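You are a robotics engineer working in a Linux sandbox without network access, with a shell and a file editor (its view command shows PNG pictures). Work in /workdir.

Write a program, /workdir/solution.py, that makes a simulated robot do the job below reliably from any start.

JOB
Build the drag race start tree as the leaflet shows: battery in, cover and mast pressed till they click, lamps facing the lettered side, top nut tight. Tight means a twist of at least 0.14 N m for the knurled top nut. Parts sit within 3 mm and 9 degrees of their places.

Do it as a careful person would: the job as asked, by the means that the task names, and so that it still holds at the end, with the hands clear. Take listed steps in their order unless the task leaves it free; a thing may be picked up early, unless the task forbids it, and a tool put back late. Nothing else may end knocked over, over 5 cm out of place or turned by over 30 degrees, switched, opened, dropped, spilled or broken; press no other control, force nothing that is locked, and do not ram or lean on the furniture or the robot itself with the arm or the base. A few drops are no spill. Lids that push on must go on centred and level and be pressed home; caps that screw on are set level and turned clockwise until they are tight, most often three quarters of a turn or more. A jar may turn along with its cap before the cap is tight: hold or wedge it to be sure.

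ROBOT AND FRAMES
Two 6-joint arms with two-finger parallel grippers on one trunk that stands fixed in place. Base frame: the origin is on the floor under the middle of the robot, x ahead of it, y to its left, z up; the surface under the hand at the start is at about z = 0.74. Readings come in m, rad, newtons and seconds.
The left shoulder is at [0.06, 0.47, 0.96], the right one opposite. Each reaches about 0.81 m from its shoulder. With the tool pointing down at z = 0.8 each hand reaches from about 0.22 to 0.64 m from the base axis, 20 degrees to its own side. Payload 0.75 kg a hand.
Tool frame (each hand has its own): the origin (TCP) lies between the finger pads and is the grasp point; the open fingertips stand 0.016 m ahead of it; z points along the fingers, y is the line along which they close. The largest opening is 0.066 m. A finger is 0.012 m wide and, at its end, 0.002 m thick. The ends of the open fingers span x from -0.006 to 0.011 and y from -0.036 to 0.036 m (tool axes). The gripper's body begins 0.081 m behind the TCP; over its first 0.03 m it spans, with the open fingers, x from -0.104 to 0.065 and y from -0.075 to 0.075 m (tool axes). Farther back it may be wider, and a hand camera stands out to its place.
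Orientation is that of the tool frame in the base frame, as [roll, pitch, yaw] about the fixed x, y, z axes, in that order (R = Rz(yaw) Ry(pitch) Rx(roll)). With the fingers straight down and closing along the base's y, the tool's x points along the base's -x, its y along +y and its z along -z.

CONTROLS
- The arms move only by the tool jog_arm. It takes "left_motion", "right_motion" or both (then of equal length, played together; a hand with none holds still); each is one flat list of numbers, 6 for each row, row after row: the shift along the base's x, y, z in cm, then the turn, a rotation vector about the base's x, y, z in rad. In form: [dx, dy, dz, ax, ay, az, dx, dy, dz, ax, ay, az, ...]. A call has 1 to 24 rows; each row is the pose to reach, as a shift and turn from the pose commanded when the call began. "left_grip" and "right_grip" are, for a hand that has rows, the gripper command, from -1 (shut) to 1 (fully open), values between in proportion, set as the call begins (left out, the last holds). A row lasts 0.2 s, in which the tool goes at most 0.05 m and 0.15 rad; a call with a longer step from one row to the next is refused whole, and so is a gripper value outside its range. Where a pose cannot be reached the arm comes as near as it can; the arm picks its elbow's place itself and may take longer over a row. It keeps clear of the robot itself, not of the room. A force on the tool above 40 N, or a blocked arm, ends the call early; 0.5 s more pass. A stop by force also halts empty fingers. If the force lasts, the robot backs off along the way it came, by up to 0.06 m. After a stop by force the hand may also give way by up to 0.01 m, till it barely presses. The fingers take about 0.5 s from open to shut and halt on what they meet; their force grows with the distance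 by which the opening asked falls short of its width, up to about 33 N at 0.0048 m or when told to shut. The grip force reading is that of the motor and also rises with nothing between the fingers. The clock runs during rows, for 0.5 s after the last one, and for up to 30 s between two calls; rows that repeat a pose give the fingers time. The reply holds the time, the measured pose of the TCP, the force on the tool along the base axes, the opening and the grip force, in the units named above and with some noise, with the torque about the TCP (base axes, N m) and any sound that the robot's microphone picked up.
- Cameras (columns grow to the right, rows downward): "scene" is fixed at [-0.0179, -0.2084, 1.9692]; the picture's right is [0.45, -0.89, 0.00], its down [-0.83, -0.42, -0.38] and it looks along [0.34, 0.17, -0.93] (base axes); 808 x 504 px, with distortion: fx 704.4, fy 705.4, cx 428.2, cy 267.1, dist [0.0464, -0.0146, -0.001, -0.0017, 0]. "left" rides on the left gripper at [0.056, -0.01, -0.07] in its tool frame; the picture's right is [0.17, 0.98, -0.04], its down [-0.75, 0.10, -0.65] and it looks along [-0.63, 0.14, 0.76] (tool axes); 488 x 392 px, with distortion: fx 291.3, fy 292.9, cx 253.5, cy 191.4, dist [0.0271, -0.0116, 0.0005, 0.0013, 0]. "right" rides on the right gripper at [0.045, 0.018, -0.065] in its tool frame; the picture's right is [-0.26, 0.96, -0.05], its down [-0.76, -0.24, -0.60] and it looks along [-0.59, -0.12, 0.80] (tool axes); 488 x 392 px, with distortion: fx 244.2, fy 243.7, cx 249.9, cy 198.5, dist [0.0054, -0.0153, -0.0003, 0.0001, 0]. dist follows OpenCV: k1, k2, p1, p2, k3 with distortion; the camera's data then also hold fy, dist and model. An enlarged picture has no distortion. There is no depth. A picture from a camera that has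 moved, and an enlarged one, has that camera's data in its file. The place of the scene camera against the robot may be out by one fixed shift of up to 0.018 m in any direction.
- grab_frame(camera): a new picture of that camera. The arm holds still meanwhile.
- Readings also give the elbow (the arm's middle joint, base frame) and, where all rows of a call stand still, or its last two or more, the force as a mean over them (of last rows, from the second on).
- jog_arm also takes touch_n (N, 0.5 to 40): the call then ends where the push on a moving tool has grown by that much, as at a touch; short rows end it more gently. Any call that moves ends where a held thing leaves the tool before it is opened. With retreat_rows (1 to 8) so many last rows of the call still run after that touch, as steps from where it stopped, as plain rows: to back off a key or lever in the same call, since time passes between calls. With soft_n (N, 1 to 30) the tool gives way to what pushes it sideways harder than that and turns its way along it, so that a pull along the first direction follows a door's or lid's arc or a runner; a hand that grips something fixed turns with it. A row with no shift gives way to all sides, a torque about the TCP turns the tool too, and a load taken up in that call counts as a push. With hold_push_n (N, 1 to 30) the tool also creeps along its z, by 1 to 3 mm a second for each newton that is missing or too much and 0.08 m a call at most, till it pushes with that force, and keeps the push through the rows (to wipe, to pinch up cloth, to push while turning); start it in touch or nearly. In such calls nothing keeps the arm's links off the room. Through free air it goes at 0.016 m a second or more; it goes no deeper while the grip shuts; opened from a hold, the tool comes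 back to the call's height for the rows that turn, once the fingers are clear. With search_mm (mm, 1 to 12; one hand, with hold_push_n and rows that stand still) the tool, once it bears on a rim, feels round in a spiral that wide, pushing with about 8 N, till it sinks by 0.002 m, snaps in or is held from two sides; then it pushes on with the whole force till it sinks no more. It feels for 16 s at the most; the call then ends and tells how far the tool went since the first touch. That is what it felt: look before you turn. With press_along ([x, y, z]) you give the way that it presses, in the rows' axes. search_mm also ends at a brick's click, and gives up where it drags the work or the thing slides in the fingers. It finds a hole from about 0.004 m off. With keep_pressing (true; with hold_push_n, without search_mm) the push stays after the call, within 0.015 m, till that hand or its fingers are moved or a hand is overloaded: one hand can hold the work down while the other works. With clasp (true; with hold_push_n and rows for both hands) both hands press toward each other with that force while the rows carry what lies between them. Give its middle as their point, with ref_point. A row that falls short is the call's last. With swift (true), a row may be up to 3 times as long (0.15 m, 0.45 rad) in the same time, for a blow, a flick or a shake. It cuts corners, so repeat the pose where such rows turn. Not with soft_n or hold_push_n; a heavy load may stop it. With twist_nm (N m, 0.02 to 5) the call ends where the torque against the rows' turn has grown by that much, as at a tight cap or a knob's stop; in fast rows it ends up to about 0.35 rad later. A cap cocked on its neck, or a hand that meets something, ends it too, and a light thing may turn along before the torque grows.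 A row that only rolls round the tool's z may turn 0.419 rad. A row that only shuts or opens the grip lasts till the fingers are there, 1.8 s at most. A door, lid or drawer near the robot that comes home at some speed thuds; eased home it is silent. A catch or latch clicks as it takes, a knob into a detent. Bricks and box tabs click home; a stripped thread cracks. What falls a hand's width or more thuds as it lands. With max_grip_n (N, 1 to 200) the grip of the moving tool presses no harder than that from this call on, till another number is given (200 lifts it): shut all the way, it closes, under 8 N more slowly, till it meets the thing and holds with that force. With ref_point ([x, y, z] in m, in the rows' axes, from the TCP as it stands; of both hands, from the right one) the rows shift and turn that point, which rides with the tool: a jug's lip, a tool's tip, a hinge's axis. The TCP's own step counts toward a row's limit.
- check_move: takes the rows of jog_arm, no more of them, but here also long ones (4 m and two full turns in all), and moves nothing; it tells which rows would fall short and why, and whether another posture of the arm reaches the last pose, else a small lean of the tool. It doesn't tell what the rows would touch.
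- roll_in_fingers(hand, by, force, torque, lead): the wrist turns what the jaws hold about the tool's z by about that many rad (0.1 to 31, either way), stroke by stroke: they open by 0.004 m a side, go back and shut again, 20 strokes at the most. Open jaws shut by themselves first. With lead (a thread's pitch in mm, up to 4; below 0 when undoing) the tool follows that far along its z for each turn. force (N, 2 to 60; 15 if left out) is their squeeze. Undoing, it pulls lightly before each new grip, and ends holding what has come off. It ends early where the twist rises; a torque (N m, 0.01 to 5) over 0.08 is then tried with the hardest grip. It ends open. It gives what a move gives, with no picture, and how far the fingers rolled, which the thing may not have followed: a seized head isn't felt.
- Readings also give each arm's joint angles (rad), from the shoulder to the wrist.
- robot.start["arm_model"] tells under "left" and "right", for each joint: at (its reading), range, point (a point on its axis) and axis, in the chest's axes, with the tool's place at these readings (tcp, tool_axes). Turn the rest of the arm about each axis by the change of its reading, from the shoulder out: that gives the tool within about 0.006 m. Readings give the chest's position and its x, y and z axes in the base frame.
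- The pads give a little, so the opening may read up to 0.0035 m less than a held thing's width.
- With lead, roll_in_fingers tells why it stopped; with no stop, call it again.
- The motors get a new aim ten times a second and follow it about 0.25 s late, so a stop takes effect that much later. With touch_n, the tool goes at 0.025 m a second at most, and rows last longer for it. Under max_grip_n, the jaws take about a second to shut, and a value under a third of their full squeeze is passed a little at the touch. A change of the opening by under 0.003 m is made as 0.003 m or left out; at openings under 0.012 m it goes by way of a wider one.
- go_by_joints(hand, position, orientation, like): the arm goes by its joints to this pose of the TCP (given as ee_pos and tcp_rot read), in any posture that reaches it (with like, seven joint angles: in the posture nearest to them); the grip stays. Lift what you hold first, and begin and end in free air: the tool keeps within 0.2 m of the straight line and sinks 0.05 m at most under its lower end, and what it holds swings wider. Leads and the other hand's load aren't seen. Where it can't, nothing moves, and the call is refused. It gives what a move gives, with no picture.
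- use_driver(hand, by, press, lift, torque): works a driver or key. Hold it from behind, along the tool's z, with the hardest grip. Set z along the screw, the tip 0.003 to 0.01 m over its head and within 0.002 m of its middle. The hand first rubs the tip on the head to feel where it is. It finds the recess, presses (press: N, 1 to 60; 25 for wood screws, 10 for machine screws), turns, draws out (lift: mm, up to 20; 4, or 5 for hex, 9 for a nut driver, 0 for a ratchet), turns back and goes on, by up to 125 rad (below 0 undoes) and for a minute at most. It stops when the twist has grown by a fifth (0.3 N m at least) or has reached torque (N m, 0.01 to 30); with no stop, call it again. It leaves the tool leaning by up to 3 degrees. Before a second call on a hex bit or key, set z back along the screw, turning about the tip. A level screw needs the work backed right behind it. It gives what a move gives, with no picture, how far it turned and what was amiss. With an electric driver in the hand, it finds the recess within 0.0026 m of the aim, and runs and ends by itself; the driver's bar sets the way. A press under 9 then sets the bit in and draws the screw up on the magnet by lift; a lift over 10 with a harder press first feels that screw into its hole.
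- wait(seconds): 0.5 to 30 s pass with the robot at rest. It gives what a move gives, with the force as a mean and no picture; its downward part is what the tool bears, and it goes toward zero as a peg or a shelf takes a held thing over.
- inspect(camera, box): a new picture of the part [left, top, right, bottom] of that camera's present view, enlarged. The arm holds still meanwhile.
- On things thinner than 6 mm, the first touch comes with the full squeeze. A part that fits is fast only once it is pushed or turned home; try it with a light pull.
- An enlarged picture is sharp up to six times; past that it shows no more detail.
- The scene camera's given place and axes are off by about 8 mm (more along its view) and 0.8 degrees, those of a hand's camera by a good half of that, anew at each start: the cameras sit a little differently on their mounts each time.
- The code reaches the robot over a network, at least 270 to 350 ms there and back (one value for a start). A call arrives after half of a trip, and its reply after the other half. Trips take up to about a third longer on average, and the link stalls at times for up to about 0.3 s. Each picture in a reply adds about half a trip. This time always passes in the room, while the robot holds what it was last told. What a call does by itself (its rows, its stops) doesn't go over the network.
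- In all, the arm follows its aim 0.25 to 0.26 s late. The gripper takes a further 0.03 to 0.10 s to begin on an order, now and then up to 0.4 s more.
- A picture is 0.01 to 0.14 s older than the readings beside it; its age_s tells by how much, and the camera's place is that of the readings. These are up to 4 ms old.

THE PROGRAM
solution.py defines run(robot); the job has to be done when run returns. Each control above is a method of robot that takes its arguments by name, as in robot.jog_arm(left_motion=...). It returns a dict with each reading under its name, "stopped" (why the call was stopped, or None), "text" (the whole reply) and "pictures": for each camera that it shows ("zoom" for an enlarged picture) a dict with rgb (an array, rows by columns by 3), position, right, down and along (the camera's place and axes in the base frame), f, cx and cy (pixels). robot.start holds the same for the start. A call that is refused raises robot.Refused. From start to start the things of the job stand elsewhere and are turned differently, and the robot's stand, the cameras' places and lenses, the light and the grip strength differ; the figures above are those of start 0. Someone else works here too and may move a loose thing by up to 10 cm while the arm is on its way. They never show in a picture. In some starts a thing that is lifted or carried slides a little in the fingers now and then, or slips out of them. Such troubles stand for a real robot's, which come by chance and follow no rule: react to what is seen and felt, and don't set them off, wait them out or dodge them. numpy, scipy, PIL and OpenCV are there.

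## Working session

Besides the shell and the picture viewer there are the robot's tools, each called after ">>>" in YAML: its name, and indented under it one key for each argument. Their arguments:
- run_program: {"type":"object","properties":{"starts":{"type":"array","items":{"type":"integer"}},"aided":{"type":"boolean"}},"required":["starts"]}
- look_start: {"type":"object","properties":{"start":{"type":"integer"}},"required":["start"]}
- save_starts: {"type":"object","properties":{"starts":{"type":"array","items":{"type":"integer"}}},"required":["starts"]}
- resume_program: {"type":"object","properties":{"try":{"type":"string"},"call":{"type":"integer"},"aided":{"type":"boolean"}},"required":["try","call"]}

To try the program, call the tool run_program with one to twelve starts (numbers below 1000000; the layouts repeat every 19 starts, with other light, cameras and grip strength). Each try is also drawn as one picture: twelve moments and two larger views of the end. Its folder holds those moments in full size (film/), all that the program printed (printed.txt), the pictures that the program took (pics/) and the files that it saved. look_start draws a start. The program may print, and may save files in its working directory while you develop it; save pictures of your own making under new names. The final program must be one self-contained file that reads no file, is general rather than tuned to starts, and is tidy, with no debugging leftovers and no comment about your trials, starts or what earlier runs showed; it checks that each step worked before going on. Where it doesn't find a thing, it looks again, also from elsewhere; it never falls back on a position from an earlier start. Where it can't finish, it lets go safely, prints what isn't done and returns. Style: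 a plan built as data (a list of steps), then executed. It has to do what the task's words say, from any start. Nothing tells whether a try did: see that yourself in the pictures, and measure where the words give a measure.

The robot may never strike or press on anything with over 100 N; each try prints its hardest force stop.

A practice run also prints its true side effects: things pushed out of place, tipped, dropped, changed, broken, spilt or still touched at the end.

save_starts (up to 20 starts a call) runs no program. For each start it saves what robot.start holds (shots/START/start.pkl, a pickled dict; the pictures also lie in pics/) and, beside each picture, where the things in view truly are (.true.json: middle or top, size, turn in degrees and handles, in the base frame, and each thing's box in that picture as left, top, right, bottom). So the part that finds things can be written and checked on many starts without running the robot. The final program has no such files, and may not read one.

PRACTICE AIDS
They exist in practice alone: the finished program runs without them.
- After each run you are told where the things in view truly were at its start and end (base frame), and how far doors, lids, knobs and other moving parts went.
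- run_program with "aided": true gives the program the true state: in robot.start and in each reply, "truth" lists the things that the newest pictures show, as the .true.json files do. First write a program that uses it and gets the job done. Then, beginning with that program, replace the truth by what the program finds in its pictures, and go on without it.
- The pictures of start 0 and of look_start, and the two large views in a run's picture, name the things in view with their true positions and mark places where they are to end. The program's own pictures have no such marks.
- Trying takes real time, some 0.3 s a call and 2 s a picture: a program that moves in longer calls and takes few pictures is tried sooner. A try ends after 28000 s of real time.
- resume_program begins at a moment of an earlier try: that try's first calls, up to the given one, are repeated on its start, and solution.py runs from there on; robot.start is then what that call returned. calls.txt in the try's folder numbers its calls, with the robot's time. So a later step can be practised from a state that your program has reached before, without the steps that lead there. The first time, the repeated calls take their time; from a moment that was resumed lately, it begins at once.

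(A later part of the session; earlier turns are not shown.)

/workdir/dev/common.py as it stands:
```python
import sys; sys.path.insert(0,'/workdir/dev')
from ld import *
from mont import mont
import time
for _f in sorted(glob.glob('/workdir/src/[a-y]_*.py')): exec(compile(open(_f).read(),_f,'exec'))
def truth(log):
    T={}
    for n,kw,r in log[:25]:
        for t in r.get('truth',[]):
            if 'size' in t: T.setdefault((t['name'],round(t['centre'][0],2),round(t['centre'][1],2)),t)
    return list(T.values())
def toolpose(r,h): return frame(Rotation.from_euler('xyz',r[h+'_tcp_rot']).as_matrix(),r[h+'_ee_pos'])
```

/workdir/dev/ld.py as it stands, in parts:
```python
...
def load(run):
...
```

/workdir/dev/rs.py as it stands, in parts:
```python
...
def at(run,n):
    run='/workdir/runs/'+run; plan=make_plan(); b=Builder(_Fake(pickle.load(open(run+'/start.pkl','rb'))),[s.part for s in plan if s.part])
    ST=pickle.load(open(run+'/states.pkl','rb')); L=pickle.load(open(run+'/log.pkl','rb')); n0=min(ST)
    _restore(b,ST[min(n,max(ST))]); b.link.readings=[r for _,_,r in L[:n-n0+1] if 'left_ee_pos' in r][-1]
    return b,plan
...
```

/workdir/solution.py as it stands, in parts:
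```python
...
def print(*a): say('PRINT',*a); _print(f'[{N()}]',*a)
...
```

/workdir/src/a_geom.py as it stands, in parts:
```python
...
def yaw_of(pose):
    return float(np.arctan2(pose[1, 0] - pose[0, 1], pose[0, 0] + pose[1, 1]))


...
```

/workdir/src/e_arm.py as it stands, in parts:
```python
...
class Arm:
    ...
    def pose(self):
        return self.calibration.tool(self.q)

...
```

View /workdir/tmp/a.png

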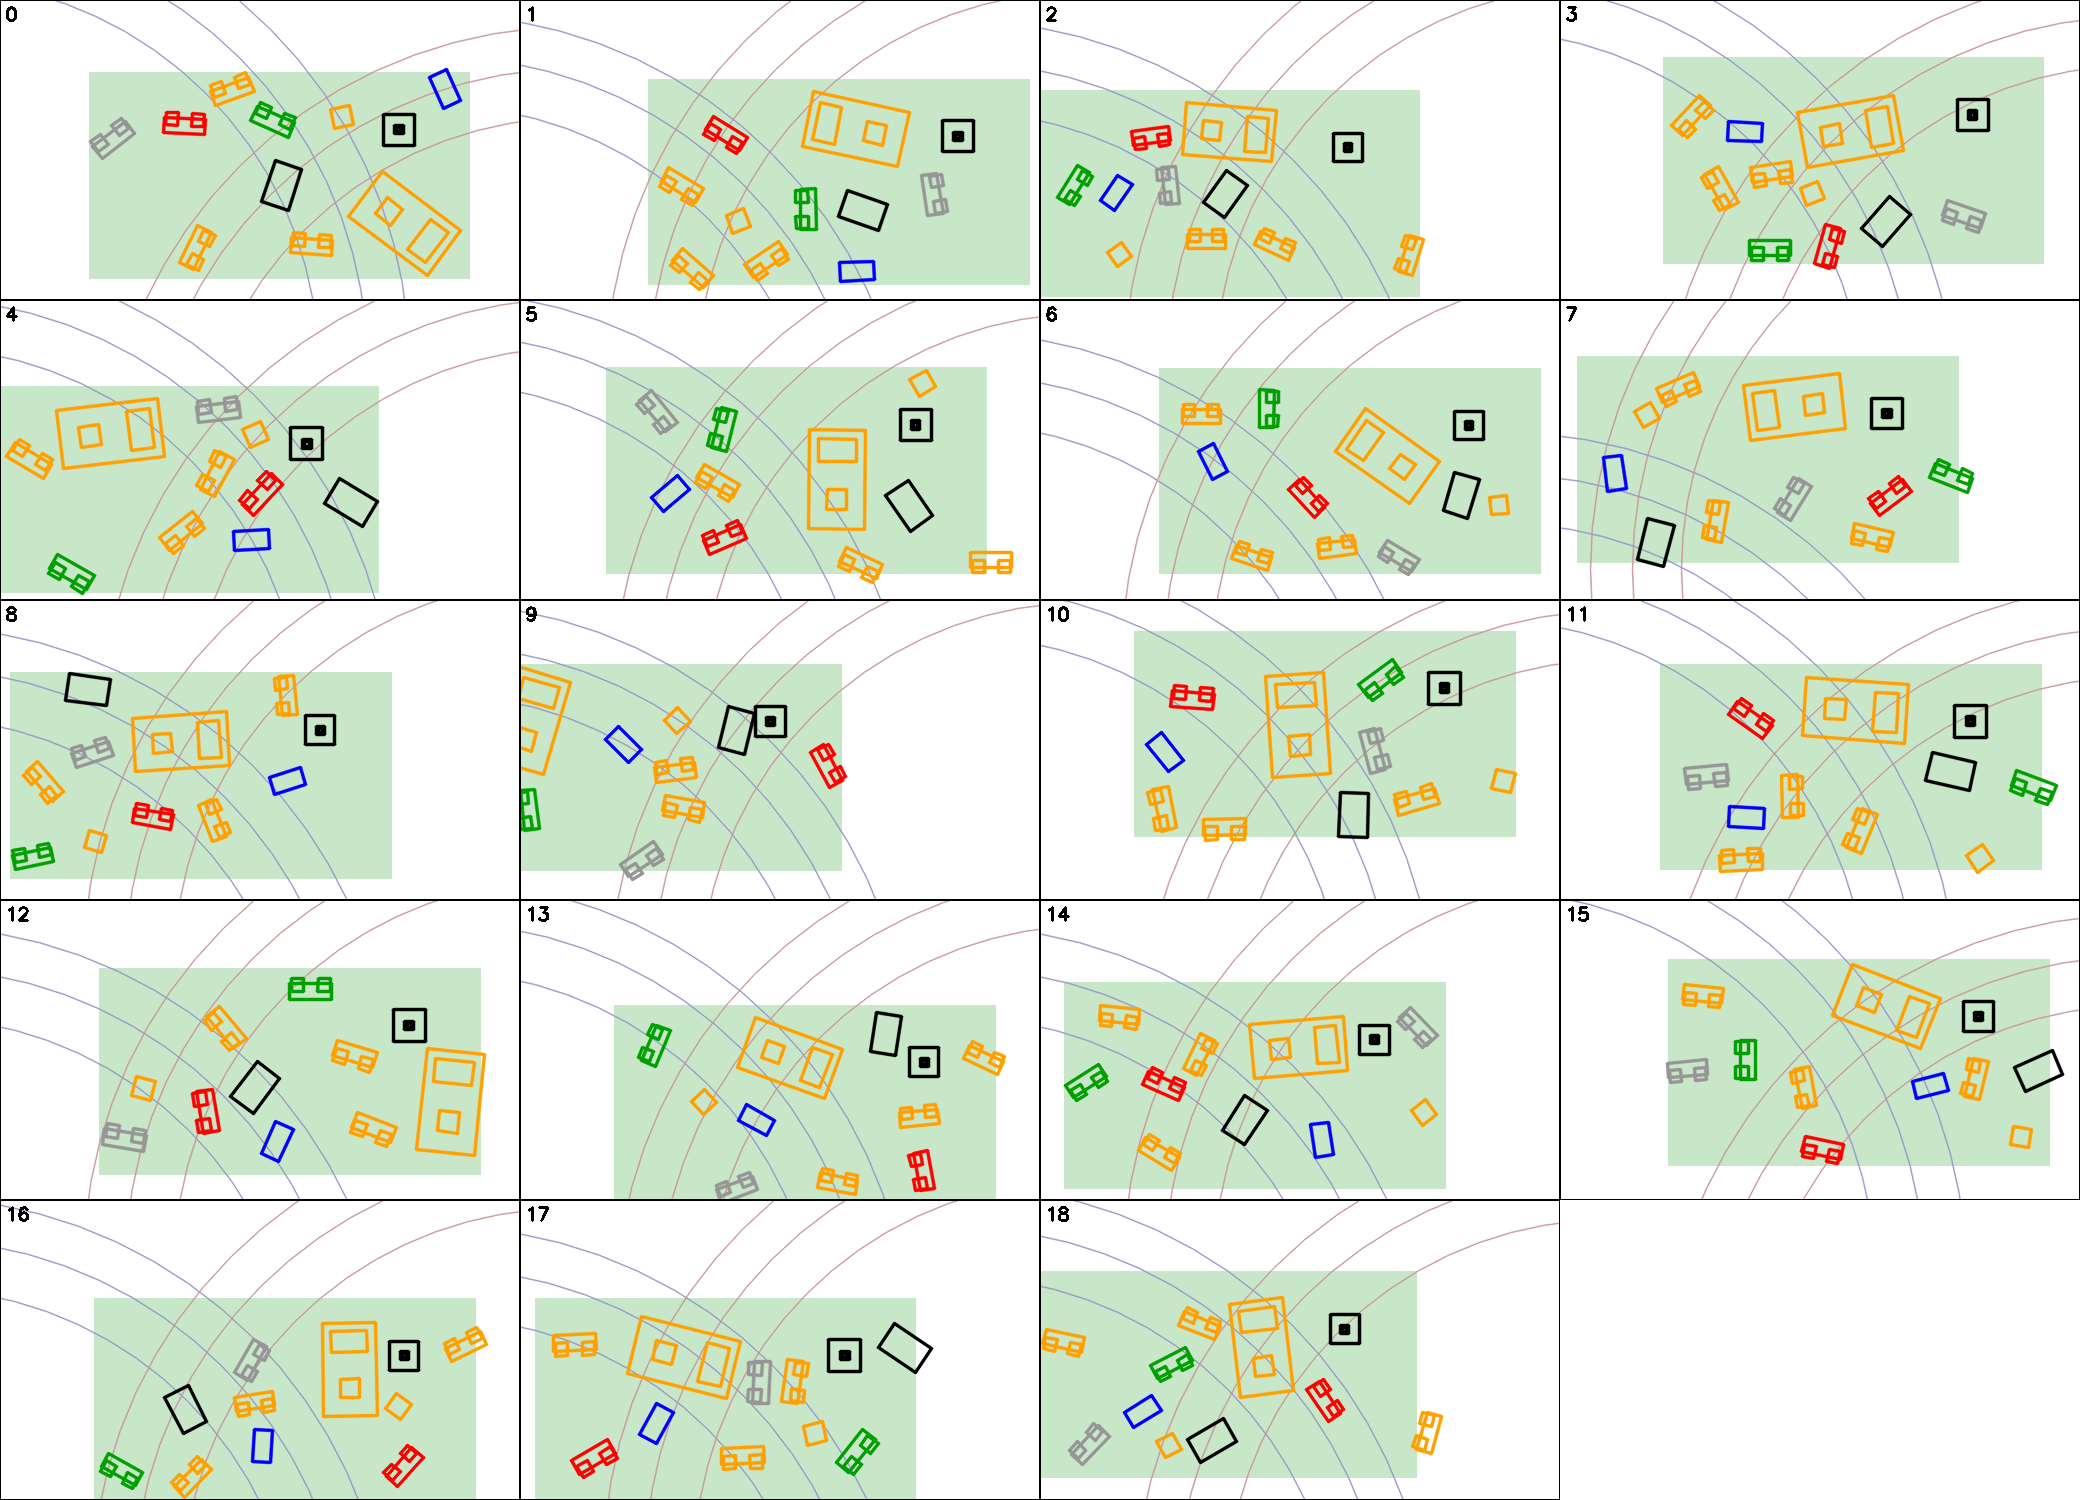

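```bash
cd /workdir && cat dev/t26.py; dev/tq 025_start0 150 200; python3 dev/t26.py 025_start0 right 170 186
```

```text
import sys,pickle,numpy as np
np.set_printoptions(precision=3,suppress=True,linewidth=170)
run='/workdir/runs/'+sys.argv[1]; L=pickle.load(open(run+'/log.pkl','rb')); n0=min(pickle.load(open(run+'/states.pkl','rb'))); h=sys.argv[2]
for n in range(int(sys.argv[3]),int(sys.argv[4])+1):
    c,kw,r=L[n-n0]
    if c!='inspect': print(n,np.array(r[h+'_ee_pos']),'F',r[h+'_ft_force'],'M',r[h+'_moment'],'w',r[h+'_width'],r[h+'_grip_force'],np.round(kw.get(h+'_motion',[0])[-6:-3],1))
[150] lower [0.9 -0.2 4.3 -6.2 0.3 0.3] F [5.3 9.6 -3.] w 38.6
[151] glide [0.6 -0.3 1.2 0. -0.1 -0.] F [3.1 3.5 -1.4] w 38.6
[152] press 10 [1.2 -0.3 1.3 0.1 -0.4 0.] F [-2.1 -2.1 14.1] w 38.6
[153] !jog_arm: None | heard: snap
[153] press 18 [0.5 -0.7 -0.4 -0. -0.2 0.] F [4.1 3.1 18.7] w 38.6
[157] learn [-0.3 -0. -0.6 0.1 0.1 0.] unc 0.6
[158] refit base True 0.91/822 [0.1 0. 0. -0. 0. -0.1]
[158] SEAT cover 0.93/613 0.79/639 [0. -0.1 0.1 -0.3 -0.1 0.1]
[158] ===== press the mast in till it clicks t=407
[159] PICK mast right w12 tilt15 cost2.7
[161] learn [4.6 -0.4 -0.1 0.2 0.8 0.] unc 1.3
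[161] refit mast True 0.78/244 [2.8 -0.5 0. -0. 0. 0.2]
[164] home_in 2 calls [0.3 -0.7 1.4 -0.1 0.1 -0.3]
[167] picked w 10.9
[169] learn [-2.3 -2.6 0. 0.7 -0.9 0.] unc 1.1
[170] held mast 0.86/253 [-2. -0.2 1.6 -0. -0.7 -0.1]
[170] refit base True 0.75/250 [-0.1 -0. -0. -0. 0. -0.1]
[170] mouth 0.95/151 [0. 0. -0.]
[176] home_in 5 calls [-0.4 0.4 -0.3 -0. -0.1 0.1]
[177] lower [-0.2 0.9 13.1 0.1 -0. -0.2] F [0.3 1.1 2.4] w 10.9
[178] lower [-0.2 1. 5.2 0. 0.1 -0.3] F [0.2 0.4 3.] w 10.9
[179] lower [0. 1.1 0.1 0.2 -0.1 -0.3] F [1.7 1.6 3.8] w 10.9
[180] press 10 [-0.8 0.4 -1.8 0.2 -0.2 -0.3] F [5.3 4.6 13.2] w 10.9
[181] press 18 [-2.3 -1.2 -2.4 -0.1 -0. -0.2] F [3.3 2.8 19.2] w 11.1
[182] press 25 [-7.3 -7. -13.2 -1.2 1.3 -0.1] F [10.5 7.9 18.2] w 11.1
[183] PRINT press the mast in till it clicks: the right arm was stopped: stopped in row 4 (right hand): the held thing left the tool
[185] SEARCH
[198] cand mast 0.66/272 0.64/274 0.62/277 0.61/279
[198] find: missing [] scale 1.010
[198] PRINT press the mast in till it clicks: no way was found to bring the mast within reach
[198] PRINT press the mast in till it clicks: no way was found to bring the mast within reach
[198] PRINT press the mast in till it clicks: no way was found to bring the mast within reach
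[198] PRINT press the mast in till it clicks: no way was found to bring the mast within reach
[198] PRINT press the mast in till it clicks: no way was found to bring the mast within reach
[198] PRINT Not done: press the mast in till it clicks; slide on lamp pod 1 (red); slide on lamp pod 2 (green); slide on lamp pod 3 (amber); slide on 
[198] PRINT END real 479 s cpu 39 s pics 50
171 [ 0.411 -0.122  0.893] F [1.5, 2.7, 0.9] M [0.01, 0.08, -0.07] w 0.0109 32.5 [-0.3 -1.4 -2. ]
172 [ 0.41  -0.121  0.889] F [1.4, 0.2, 2.8] M [-0.1, 0.01, 0.19] w 0.0109 32.8 [-0.3  0.5 -0.7]
173 [ 0.411 -0.122  0.885] F [1.2, -0.3, 2.8] M [-0.12, 0.0, 0.14] w 0.0109 32.5 [-0.  -0.  -0.3]
174 [ 0.408 -0.121  0.886] F [1.1, 0.1, 3.1] M [-0.17, 0.02, 0.15] w 0.0109 32.9 [-0.   0.   0.1]
175 [ 0.411 -0.122  0.886] F [1.3, 0.5, 2.7] M [-0.15, 0.01, 0.18] w 0.0109 33.3 [0.1 0.  0. ]
176 [ 0.41  -0.121  0.886] F [0.6, -0.1, 2.4] M [-0.12, 0.03, 0.15] w 0.0109 32.9 [-0.  0.  0.]
177 [ 0.41  -0.121  0.876] F [0.3, 1.1, 2.4] M [-0.09, 0.05, 0.04] w 0.0109 33.4 [ 0.   0.  -1.1]
178 [ 0.411 -0.121  0.868] F [0.2, 0.4, 3.0] M [-0.13, 0.07, -0.03] w 0.0109 33.0 [-0.   0.  -0.7]
179 [ 0.409 -0.121  0.863] F [1.7, 1.6, 3.8] M [-0.07, 0.04, -0.07] w 0.0109 33.2 [ 0.   0.  -0.6]
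180 [ 0.409 -0.122  0.862] F [5.3, 4.6, 13.2] M [0.0, -0.01, 0.11] w 0.0109 32.7 [-0.5 -0.8 -1.4]
181 [ 0.408 -0.123  0.861] F [3.3, 2.8, 19.2] M [0.1, -0.23, 0.12] w 0.0111 32.8 [-0.6 -0.6 -1.3]
182 [ 0.406 -0.127  0.85 ] F [10.5, 7.9, 18.2] M [-0.19, -0.09, 0.07] w 0.0111 33.3 [-0.6 -0.6 -1. ]
183 [ 0.384 -0.148  0.808] F [3.0, 2.6, 0.8] M [-0.06, 0.06, 0.03] w 0.0 26.4 [-0.6 -0.7 -1.7]
184 [ 0.385 -0.148  0.808] F [2.7, 2.9, -0.4] M [-0.09, 0.06, 0.01] w 0.0 25.4 [0. 0. 0.]
185 [ 0.384 -0.149  0.809] F [-0.9, 1.2, 1.0] M [0.0, -0.08, -0.05] w 0.026 0.2 [0. 0. 0.]
186 [ 0.456 -0.326  0.983] F [9.3, 2.8, -0.4] M [0.0, -0.11, 0.12] w 0.026 0.1 [  7.  -18.2  17.6]
```

```bash
cd /workdir && dev/tq 025_start4 30 140 | grep -v -e learn -e home_in | head -60; tail -30 runs/025_start4/printed.txt | cut -c1-300
```

```text
[37] mount right 1.00/216 [-4.1 -5.9 5.3 0.1 0.3 0.2]
[43] ===== bring the base within reach t=107
[43] CARRY battery [54.6 -72.6 0. -0. 0. -122.2]
[43] PICK battery right w26 tilt0 cost4.4
[46] refit battery True 0.90/165 [-0. 0. -0. 0. 0. 0.1]
[53] picked w 26.6
[57] held battery 0.85/148 [-0.2 -0.1 0. 0.1 0.6 -0.]
[63] refit battery True 0.85/165 [-0.8 -1.3 -0. -0. -0. 0.4]
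[63] CARRY base [-196.1 -245.2 0. -0. 0. 0.]
[63] PICK base left w28 tilt0 cost1.1
[69] refit base True 0.86/476 [-0.3 0.3 -0. 0. 0. -0.]
[77] picked w 29.0
[78] PRINT bring the base within reach: the left arm was stopped: stopped in row 4 (left hand): the force on the tool passed its limit at 40 N 
[79] !jog_arm: None | stops so far: 1, the hardest at 40 N
[79] CARRY base [-195.8 -245.5 0. -0. 0. 0.]
[80] !jog_arm: None | stops so far: 1, the hardest at 40 N
[81] held base 0.87/339 [-3.1 0.4 -0. -0.3 -3.9 -0.]
[82] !jog_arm: None | stops so far: 1, the hardest at 40 N
[83] !jog_arm: None | stops so far: 1, the hardest at 40 N
[84] !jog_arm: None | stops so far: 1, the hardest at 40 N
[85] !jog_arm: None | stops so far: 1, the hardest at 40 N
[86] !jog_arm: None | stops so far: 1, the hardest at 40 N
[87] refit base True 0.85/494 [3.2 -1.1 -0. 0. 0. 0.2]
[87] ===== lay the battery in its bay t=230
[88] !jog_arm: None | stops so far: 1, the hardest at 40 N
[88] PICK battery right w26 tilt0 cost1.7
[89] !jog_arm: None | stops so far: 1, the hardest at 40 N
[90] !jog_arm: None | stops so far: 1, the hardest at 40 N
[91] !jog_arm: None | stops so far: 1, the hardest at 40 N
[92] !jog_arm: None | stops so far: 1, the hardest at 40 N
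[93] !jog_arm: None | stops so far: 1, the hardest at 40 N
[94] !jog_arm: None | stops so far: 1, the hardest at 40 N
[95] refit battery True 0.86/165 [-0. 0. -0. -0. 0. 0.1]
[96] !jog_arm: None | stops so far: 1, the hardest at 40 N
[97] !jog_arm: None | stops so far: 1, the hardest at 40 N
[98] !jog_arm: None | stops so far: 1, the hardest at 40 N
[99] !jog_arm: None | stops so far: 1, the hardest at 40 N
[100] !jog_arm: None | stops so far: 1, the hardest at 40 N
[101] !jog_arm: None | stops so far: 1, the hardest at 40 N
[102] !jog_arm: None | stops so far: 1, the hardest at 40 N
[103] !jog_arm: None | stops so far: 1, the hardest at 40 N
[103] picked w 26.6
[104] !jog_arm: None | stops so far: 1, the hardest at 40 N
[105] !jog_arm: None | stops so far: 1, the hardest at 40 N
[107] held battery 0.71/298 [-3.2 -0.3 -0.2 0.6 -7.4 0.4]
[107] refit base True 0.81/300 [0.1 -0.1 -0. 0. 0. -0.1]
[107] mouth 0.85/249 [0. -0. -0.1]
[108] !jog_arm: None | stops so far: 1, the hardest at 40 N
[109] !jog_arm: None | stops so far: 1, the hardest at 40 N
[110] !jog_arm: None | stops so far: 1, the hardest at 40 N
[111] !jog_arm: None | stops so far: 1, the hardest at 40 N
[112] !jog_arm: None | stops so far: 1, the hardest at 40 N
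[112] lower [-0.6 -0.5 4. 0.1 0.2 0.1] F [2.3 -0.8 11.6] w 26.6
[113] !jog_arm: None | stops so far: 1, the hardest at 40 N
[113] WIGGLE [-0.6 -0.5 4. 0. 0.2 -0.] F [1. 1.2 7.6] w 26.6
[114] !jog_arm: None | stops so far: 1, the hardest at 40 N
[114] WIGGLE [-0.7 -0.5 3.7 0.1 0.1 -0.2] F [-0.1 -1.5 8.1] w 26.6
[115] !jog_arm: None | stops so far: 1, the hardest at 40 N
[116] !jog_arm: None | stops so far: 1, the hardest at 40 N
[117] !jog_arm: None | stops so far: 1, the hardest at 40 N
[78] bring the base within reach: the left arm was stopped: stopped in row 4 (left hand): the force on the tool passed its limit at 40 N (the readings are from after the stop); the commanded pose is now the measured one
[269] slide on lamp pod 3 (amber): the amber pod lies otherwise than it seemed
[272] slide on lamp pod 3 (amber): the amber pod lies otherwise than it seemed
[487] screw the top nut tight: the nut is not on the stud
[500] screw the top nut tight: the right arm was stopped: stopped in row 6 (right hand): the held thing left the tool; the commanded pose is now the measured one
[512] screw the top nut tight: no way was found to bring the nut within reach
[512] screw the top nut tight: no way was found to bring the nut within reach
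[512] screw the top nut tight: no way was found to bring the nut within reach
[512] screw the top nut tight: no way was found to bring the nut within reach
[512] Not done: screw the top nut tight
[512] END real 1297 s cpu 93 s pics 97
```

```bash
cd /workdir && python3 dev/t26.py 025_start4 left 75 86; echo; dev/tq 025_start3 36 130 | grep -v -e learn -e home_in -e 'stops so' | head -30; ls runs | grep 008; tail -30 runs/008*/solution.py | head -60; cat runs/008*/printed.txt | tail -20 | cut -c1-200
```

```text
75 [0.485 0.226 0.791] F [1.3, -0.9, 2.6] M [0.02, 0.14, 0.11] w 0.043 0.1 [ 0.   0.  -1.5]
76 [0.485 0.226 0.791] F [-3.8, 1.1, 4.4] M [-0.4, -0.1, 0.09] w 0.029 23.8 [0. 0. 0.]
77 [0.476 0.232 0.796] F [5.2, -4.2, -22.1] M [0.17, -0.07, 0.15] w 0.029 23.6 [ 0.6 -0.4  4.5]
78 [0.468 0.236 0.8  ] F [0.4, 0.6, -1.6] M [-0.1, -0.05, -0.03] w 0.029 23.7 [-20.4 -25.8   3.8]
79 [0.468 0.236 0.8  ] F [0.0, -0.2, -1.9] M [-0.09, -0.03, -0.01] w 0.029 23.4 [0. 0. 0.]
80 [ 0.283 -0.015  0.825] F [-8.8, 18.0, -9.7] M [0.28, 0.06, -0.09] w 0.029 24.9 [-18.5 -26.    3.9]
82 [ 0.295 -0.019  0.8  ] F [-10.4, 17.4, -8.8] M [0.42, 0.04, 0.07] w 0.029 24.1 [ 1.4 -0.6 -2.2]
83 [ 0.295 -0.021  0.795] F [-7.0, 13.2, -6.4] M [0.42, 0.14, 0.03] w 0.029 24.3 [ 0.  -0.  -0.8]
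84 [ 0.294 -0.022  0.797] F [-1.8, 5.2, -10.4] M [0.46, 0.06, 0.1] w 0.029 24.1 [-0.2 -0.2  0.7]
85 [ 0.296 -0.026  0.801] F [0.8, 0.0, -5.0] M [-0.03, -0.07, 0.04] w 0.043 0.0 [0. 0. 0.]
86 [ 0.299 -0.032  0.861] F [-0.3, 0.3, -4.7] M [-0.11, -0.05, -0.08] w 0.043 0.1 [ 0.3 -0.2  6. ]

[39] ===== bring the base within reach t=100
[39] CARRY white pod [69.9 -94.4 0. -0. -0. 108.1]
[39] PICK white pod right w22 tilt0 cost2.6
[42] refit white pod True 0.85/310 0.74/319 [0.1 0. 0. 0. 0. -0.]
[47] picked w 20.8
[50] held white pod 0.93/267 [0.3 -0.2 -0.2 0.1 0.4 -0.]
[56] refit white pod True 0.92/311 0.78/310 [2. -0.4 -0. -0. 0. 0.1]
[56] CARRY base [-86.9 -140.8 0. 0. -0. 120.]
[56] PICK base right w28 tilt15 cost3.4
[60] refit base True 0.85/395 [0.1 0.1 -0. -0. 0. -0.]
[65] picked w 27.8
[66] PRINT bring the base within reach: the right arm was stopped: stopped in row 4 (right hand): the force on the tool passed its limit at 40 N 
[67] CARRY base [-87. -140.9 0. 0. -0. 120.]
[68] PRINT bring the base within reach: the right arm was stopped: stopped in row 8 (right hand): the force on the tool passed its limit at 40 N 
[69] CARRY base [-87. -140.9 0. 0. -0. 120.]
[70] PRINT bring the base within reach: the right arm was stopped: stopped in row 9 (right hand): the force on the tool passed its limit at 40 N 
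[71] CARRY base [-87. -140.9 0. 0. -0. 120.]
[72] PRINT bring the base within reach: the right arm was stopped: stopped in row 15 (right hand): the force on the tool passed its limit at 40 N 
[73] CARRY base [-87. -140.9 0. 0. -0. 120.]
[74] PRINT bring the base within reach: the right arm was stopped: stopped in row 12 (right hand): the force on the tool passed its limit at 40 N 
[75] CARRY base [-87. -140.9 0. 0. -0. 120.]
[76] PRINT bring the base within reach: the right arm was stopped: stopped in row 11 (right hand): the force on the tool passed its limit at 40 N 
[76] PRINT Not done: bring the base within reach; lay the battery in its bay; press the cover on till it clicks; press the mast in till it clicks; sli
[77] PRINT The hands may not be clear: the right arm was stopped: stopped in row 6 (right hand): the force on the tool passed its limit at 40 N 
[77] PRINT END real 210 s cpu 29 s pics 24
008_start1
    def __getattr__(s,name):
        def f(**kw):
            r=getattr(s.robot,name)(**kw); s.add(name,kw,r)
            if name!='inspect':
                ex=[l for l in r['text'].split('\n') if not l.startswith(('time:','left_','right_','chest ','left joints allow','right joints allow'))]
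                if ex or r['stopped']: print(f'   [{len(s.log)-1}] {name}:',r['stopped'],'|',' / '.join(ex)[:400])
            return r
        return f
_R=[None]; _DBG={}
def N(): return len(_R[0].log)-1
def say(*a): print(f'[{N()}]',*a)
def mmr(g): return np.round(np.r_[g[:3]*1000,np.degrees(g[3:])],2)
def draw(view,items,name):
    im=view.rgb[:,:,::-1].copy()
    for sh,pose,bl in items:
        pts=apply(pose,sh.seen(view.eye,pose,bl)[:,:3]); pts=pts[view.shows(pts)]
        for p in view.project(pts): cv2.circle(im,tuple(np.round(p*16).astype(int).tolist()),11,(255,0,255),-1,cv2.LINE_AA,4)
    cv2.imwrite(f'dbg_{N():04d}_{name}.jpg',im,[cv2.IMWRITE_JPEG_QUALITY,92])
_learn=Calibration.learn
def _learn2(self,q,tool):
    say('  learn surprise',mmr(gap(self.tool(q),tool)),'unc %.1f'%(self.uncertainty(q)*1000))
    _DBG.setdefault('learn',[]).append((N(),self.chain.shoulder[1]>0,q,tool,self.stand)); _learn(self,q,tool)
Calibration.learn=_learn2
_run=run
def run(robot):
    _R[0]=_Rec(robot); t0=_time.time()
    try: _run(_R[0])
    finally:
        say('END real %.0f s cpu %.0f s'%(_time.time()-t0,_time.process_time()),'pics',sum(n=='inspect' for n,_,_ in _R[0].log))
        _pk.dump(_R[0].log,open('log.pkl','wb')); _pk.dump(_DBG,open('dbg.pkl','wb'))
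[210] inhand green1 0.92 [-0.09 -0.19  0.12  0.33 -0.25  0.34]
[210] refit base 0.74 [ 0.65  2.17 -0.    0.    0.    0.04]
[210] OFFSET green1 [  0.95  -2.99 163.55  -0.5    0.22  -0.17]
[211] at 0.145 [-0.38 -1.28 -2.91 -0.16  0.   -0.03]
[215] trimmed [ 0.35 -0.58  0.19 -0.06 -0.07 -0.04]
[216]   learn surprise [-0.4  -0.46 -0.25  0.1   0.07 -0.11] unc 0.6
[217] inhand green1 0.92 [ 0.04  0.06 -0.03 -0.1   0.01  0.06]
[217] refit base 0.76 [-0.53 -2.29 -0.    0.   -0.   -0.02]
[217] OFFSET green1 [ -0.3    2.46 144.59   0.17   0.24  -0.1 ]
[222] push 0.13 is [  1.     2.87 134.68   0.7   -0.42   0.13] F [8.8 6.4 1.3] w 20.8
[223] push 0.12 is [  0.45   2.   126.89   0.79  -0.54   0.28] F [6.4 6.6 1.7] w 20.8
[224] push 0.11 is [  0.69   2.7  120.47   1.16  -0.77   0.26] F [3.6 2.7 1.8] w 20.8
[225] push 0.08 is [  4.59   4.98 107.15   2.35  -1.93   0.14] F [ 0.9  2.6 16. ] w 20.8
[226] push 0.04 is [ 4.26  3.34 54.98  1.58 -1.17  0.21] F [-0.8  0.   3.4] w 20.8
[227]   learn surprise [-0.46  0.    0.05  0.12 -0.24  0.07] unc 0.5
[228] inhand green1 0.94 [ 1.54  0.46 -0.31 -1.6   3.93  0.15]
[228] refit base 0.80 [ 0.59  2.11 -0.    0.    0.   -0.05]
[228] OFFSET green1 [ 2.59 -0.12 55.28 -1.83  0.96  0.12]
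[232]   learn surprise [ 0.7   0.39  0.41 -0.24  0.16  0.01] unc 0.5
[233] END real 392 s cpu 27 s pics 64
```

View /workdir/runs/025_start4/film.png

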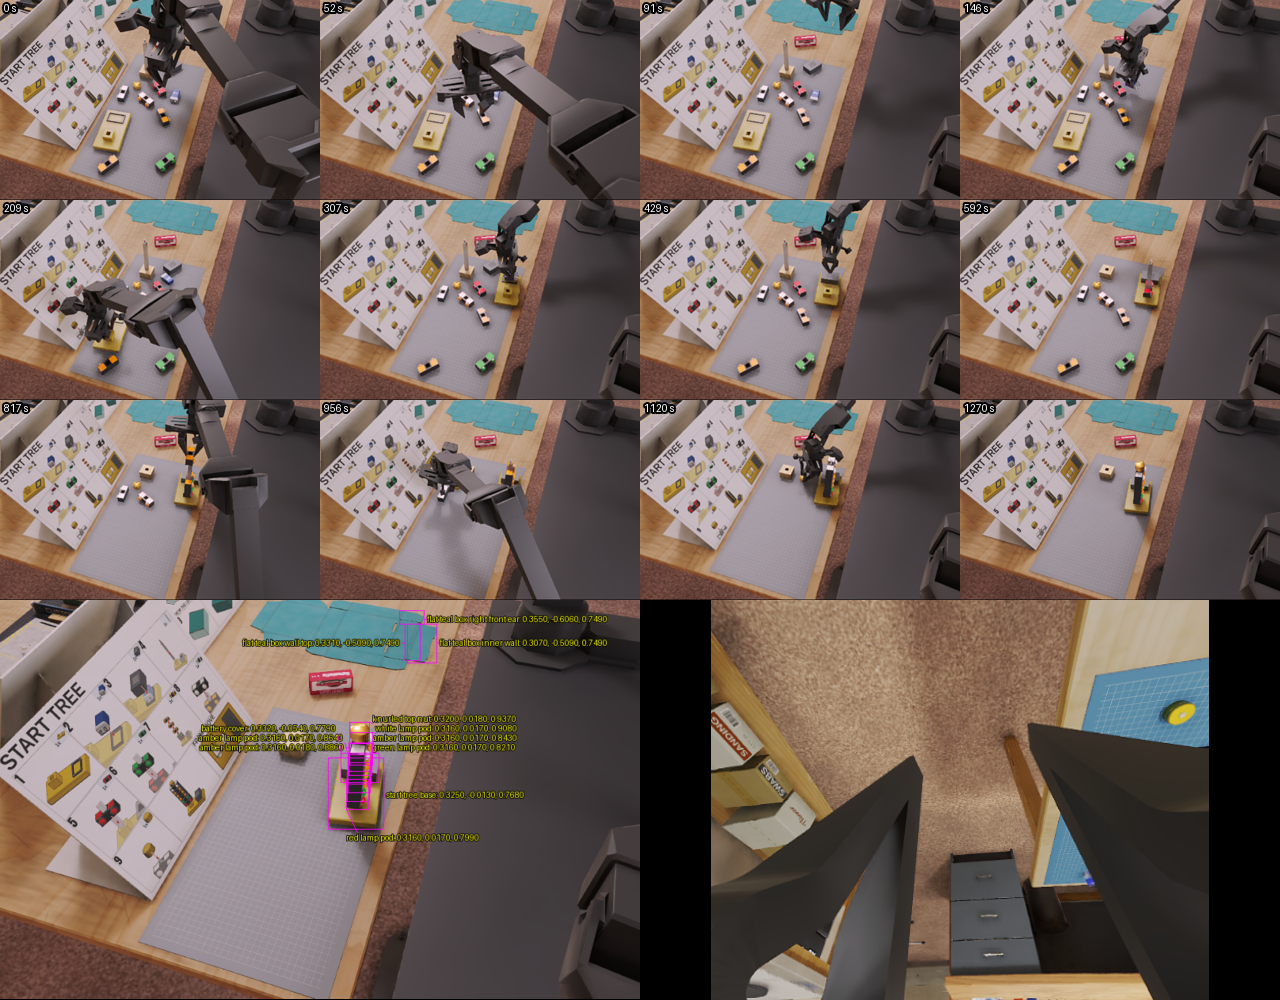

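```bash
cd /workdir && grep -n -i -e base runs/008*/printed.txt | head -8 | cut -c1-160; grep -n -B2 -A14 -i 'def run' runs/008*/solution.py | head -70 | cut -c1-200; python3 - <<'EOF'
import pickle,numpy as np
np.set_printoptions(precision=3,suppress=True,linewidth=170)
L=pickle.load(open('/workdir/runs/008_start1/log.pkl','rb'))
h='right'
for n,(c,kw,r) in enumerate(L[:60]):
    if c=='jog_arm' and 0.026<r[h+'_width']<0.03: print(n,np.array(r[h+'_ee_pos']),'F',r[h+'_ft_force'],'M',r[h+'_moment'],'w',r[h+'_width'],r[h+'_grip_force'],np.round(kw.get(h+'_motion',[0])[-6:-3],1))
EOF
python3 dev/t26.py 025_start3 right 63 70;  python3 dev/t26.py 025_start2 right 55 75 | head -20
```

```text
1:[15] base 1.0022455321820019 (array([ 490.6 , -145.72,    8.92]), 68, array([ 0.27,  0.22, -0.49]))
20:[29] refit base 0.80 [-0.11 -0.15 -0.   -0.    0.    0.07]
26:[40] inhand base 0.83 [-1.    0.54  0.51 -0.09 -1.11 -0.11]
28:[45] refit base 0.78 [ 1.56  0.77 -0.   -0.    0.    0.23]
41:[68] refit base 0.78 [ 0.01 -0.2  -0.    0.   -0.   -0.03]
47:[75] refit base 0.81 [ 0.09 -0.11 -0.    0.    0.    0.  ]
54:[84] refit base 0.80 [-0.32 -0.03 -0.    0.    0.   -0.18]
69:[115] refit base 0.65 [ 0.05  1.69  0.   -0.   -0.    0.49]
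1285-        goto(arm,bench.stand@frame(about_z(yaw)@DOWN,[*xy,0.98])); m=arm.mount; bench.look(arm); say('mount',arm.mount_known,mmr(gap(m,arm.mount)))
1286-    return bench,arm,{p.name:p for p in bench.parts}
1287:def run(robot):
1288-    bench,arm,P=setup(robot)
1289-    b=P['base']; goal=upright(b.place*[1,1,0]+[-0.005,0.06,0],yaw_of(b.pose)+0.0)
1290-    pick(bench,arm,b,goal); goto(arm,shift(z=0.02)@goal@inverse(arm.load),0.1); arm.glide(shift(z=-0.002)@goal@inverse(arm.load),0.003,free=False)
1291-    arm.grip(0.045,2); bench.held=None; b.pose=goal; arm.glide(shift(z=0.06)@arm.pose); refit(bench,arm,b,[bench.look(arm)],0.012)
1292-    p=P['battery']; pick(bench,arm,p,b.pose@p.seat); put(bench,arm,p,(0.025,0.008),(0.003,0,-0.003))
1293-    p=P['cover']; pick(bench,arm,p,b.pose@p.seat); put(bench,arm,p,(0.025,0.008),(0.003,0,-0.004,-0.01,-0.016,-0.022,-0.028))
1294-    p=P['mast']; k=round(wrap(yaw_of(b.pose)-yaw_of(p.pose))/QUARTER); p.pose=p.pose@upright((0,0,0),k*QUARTER)
1295-    pick(bench,arm,p,b.pose@p.seat); put(bench,arm,p,(0.04,0.023),(0.018,0.012,0.005,0,-0.005,-0.012,-0.02,-0.028),np.vstack([rectangle(18,18,10),rectangle(18,18,45)])*MM)
1296-    p=P['green1']; p.seat=P['red0'].seat; pick(bench,arm,p,b.pose@p.seat); put(bench,arm,p,(0.165,0.145),(0.13,0.12,0.11,0.08,0.04),end=0.04)
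1297-
1298-# ---------------- dev hooks (not in the final program)
1299-import pickle as _pk, time as _time, os as _os
1300-np.set_printoptions(precision=2,suppress=True,linewidth=170)
1301-class _Rec:
--
1330-Calibration.learn=_learn2
1331-_run=run
1332:def run(robot):
1333-    _R[0]=_Rec(robot); t0=_time.time()
1334-    try: _run(_R[0])
1335-    finally:
1336-        say('END real %.0f s cpu %.0f s'%(_time.time()-t0,_time.process_time()),'pics',sum(n=='inspect' for n,_,_ in _R[0].log))
1337-        _pk.dump(_R[0].log,open('log.pkl','wb')); _pk.dump(_DBG,open('dbg.pkl','wb'))
37 [ 0.459 -0.242  0.791] F [1.2, 1.7, -0.7] M [-0.42, 0.29, -0.06] w 0.0278 32.7 [0. 0. 0.]
38 [ 0.45  -0.248  0.821] F [1.1, 1.7, -19.1] M [-0.18, -0.03, -0.08] w 0.0278 32.9 [-0.2 -0.3  5. ]
41 [ 0.466 -0.18   0.82 ] F [-0.1, -0.7, -6.1] M [-0.45, 0.12, 0.11] w 0.0278 33.0 [ 0.7  6.7 -2. ]
42 [ 0.465 -0.181  0.792] F [-13.7, -11.0, -0.9] M [0.3, 0.15, 0.08] w 0.0278 32.9 [ 0.2  0.1 -2.8]
63 [ 0.478 -0.01   0.772] F [2.9, 2.5, 3.5] M [-0.09, 0.13, 0.06] w 0.0418 0.1 [ 0.  -0.  -1.4]
64 [ 0.478 -0.011  0.771] F [0.3, -0.7, 4.4] M [-0.07, 0.11, 0.03] w 0.0278 32.4 [0. 0. 0.]
65 [ 0.472 -0.016  0.772] F [10.4, 11.8, -18.6] M [0.58, -0.18, -0.05] w 0.0278 33.0 [0.4 0.4 4.9]
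66 [ 0.468 -0.021  0.772] F [-8.6, -10.3, -0.5] M [0.31, -0.11, -0.29] w 0.0278 32.7 [-0.5 -7.   3.7]
67 [ 0.468 -0.021  0.772] F [-8.6, -10.9, 0.2] M [0.49, -0.02, -0.2] w 0.0278 33.2 [0. 0. 0.]
68 [ 0.462 -0.036  0.772] F [-12.4, -16.6, -1.5] M [0.61, -0.14, -0.28] w 0.0278 33.2 [-0.4 -6.3  5. ]
69 [ 0.462 -0.036  0.772] F [-13.2, -15.8, 0.7] M [0.56, -0.09, -0.33] w 0.0278 33.1 [0. 0. 0.]
70 [ 0.455 -0.058  0.772] F [-10.4, -11.7, -0.2] M [0.12, -0.22, -0.37] w 0.0278 32.8 [-0.5 -6.2  5.1]
60 [ 0.099 -0.75   1.028] F [2.3, -7.7, 2.4] M [0.03, -0.04, -0.12] w 0.039 0.1 []
61 [ 0.099 -0.75   1.028] F [1.9, -6.3, 2.1] M [0.05, -0.04, -0.12] w 0.039 0.1 []
62 [ 0.099 -0.75   1.028] F [2.2, -6.7, 2.4] M [0.04, -0.07, -0.12] w 0.039 0.0 []
64 [ 0.099 -0.75   1.028] F [3.1, -6.8, 1.3] M [0.05, -0.07, -0.11] w 0.039 0.0 []
65 [ 0.099 -0.75   1.028] F [2.9, -6.1, 2.6] M [0.05, -0.04, -0.12] w 0.039 0.1 []
66 [ 0.099 -0.75   1.028] F [2.0, -6.4, 2.0] M [0.03, -0.05, -0.1] w 0.039 0.0 []
67 [ 0.099 -0.75   1.028] F [2.4, -6.4, 3.4] M [0.03, -0.04, -0.11] w 0.039 0.0 []
68 [ 0.099 -0.75   1.028] F [3.0, -5.4, 1.9] M [0.04, -0.02, -0.12] w 0.039 0.0 []
69 [ 0.099 -0.75   1.028] F [1.4, -6.3, 2.6] M [0.05, -0.04, -0.11] w 0.039 0.1 []
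70 [ 0.099 -0.75   1.028] F [0.2, -0.9, 0.6] M [0.12, -0.08, -0.02] w 0.039 0.0 []
71 [ 0.099 -0.75   1.028] F [-0.2, -0.6, 0.5] M [0.07, -0.07, -0.03] w 0.039 0.1 []
72 [ 0.099 -0.75   1.028] F [0.0, -0.8, 0.1] M [0.14, -0.06, -0.02] w 0.039 0.1 []
74 [ 0.099 -0.75   1.028] F [0.3, -0.5, 0.3] M [0.08, -0.06, -0.03] w 0.039 0.0 []
75 [ 0.099 -0.75   1.028] F [0.7, 0.0, -0.3] M [0.08, -0.03, -0.01] w 0.039 0.0 []
```

```bash
cd /workdir && sed -i "s/'left joints allow','right joints allow'))/'left joints allow','right joints allow','stops so far'))/" dev/hooks.py && cat > dev/t31.py <<'EOF'
exec(open('dev/rs.py').read())
np.set_printoptions(precision=3,suppress=True)
b,plan=at('025_start6',37)
for p in b.bench.parts: print(p.name,p.pose[:3,3],round(np.degrees(yaw_of(p.pose))),p.pose[2,2])
print(b.bench.low,b.bench.high)
for a in b.arms: print(a.name,len(a.calibration.samples),a.shoulder)
EOF
python3 dev/t31.py
```

```text
base [ 0.465 -0.136  0.   ] 55 0.9999999999999998
mast holder [ 0.47  -0.094 -0.   ] 55 1.0000000000000002
battery [ 0.459  0.117 -0.   ] 116 0.9999999999999999
cover [ 0.41 -0.24 -0.  ] 73 0.9999999999999997
mast [ 0.601 -0.043  0.006] 0 -2.0255978832800257e-13
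red pod [ 0.406 -0.019 -0.   ] 41 0.9999999999999999
green pod [ 0.534  0.039 -0.   ] -1 1.0000000000000002
amber pod [ 0.32   0.061 -0.   ] 71 1.0000000000000002
amber pod [ 0.334 -0.062 -0.   ] 97 0.9999999999999997
amber pod [ 0.523  0.133 -0.   ] 90 0.9999999999999999
white pod [ 0.322 -0.151  0.   ] -121 0.9999999999999997
nut [ 0.395 -0.294 -0.   ] 1 1.0000000000000002
[ 0.298 -0.352] [0.592 0.192]
left 0 [-0.029  0.453  0.212]
right 3 [ 0.176 -0.464  0.212]
```

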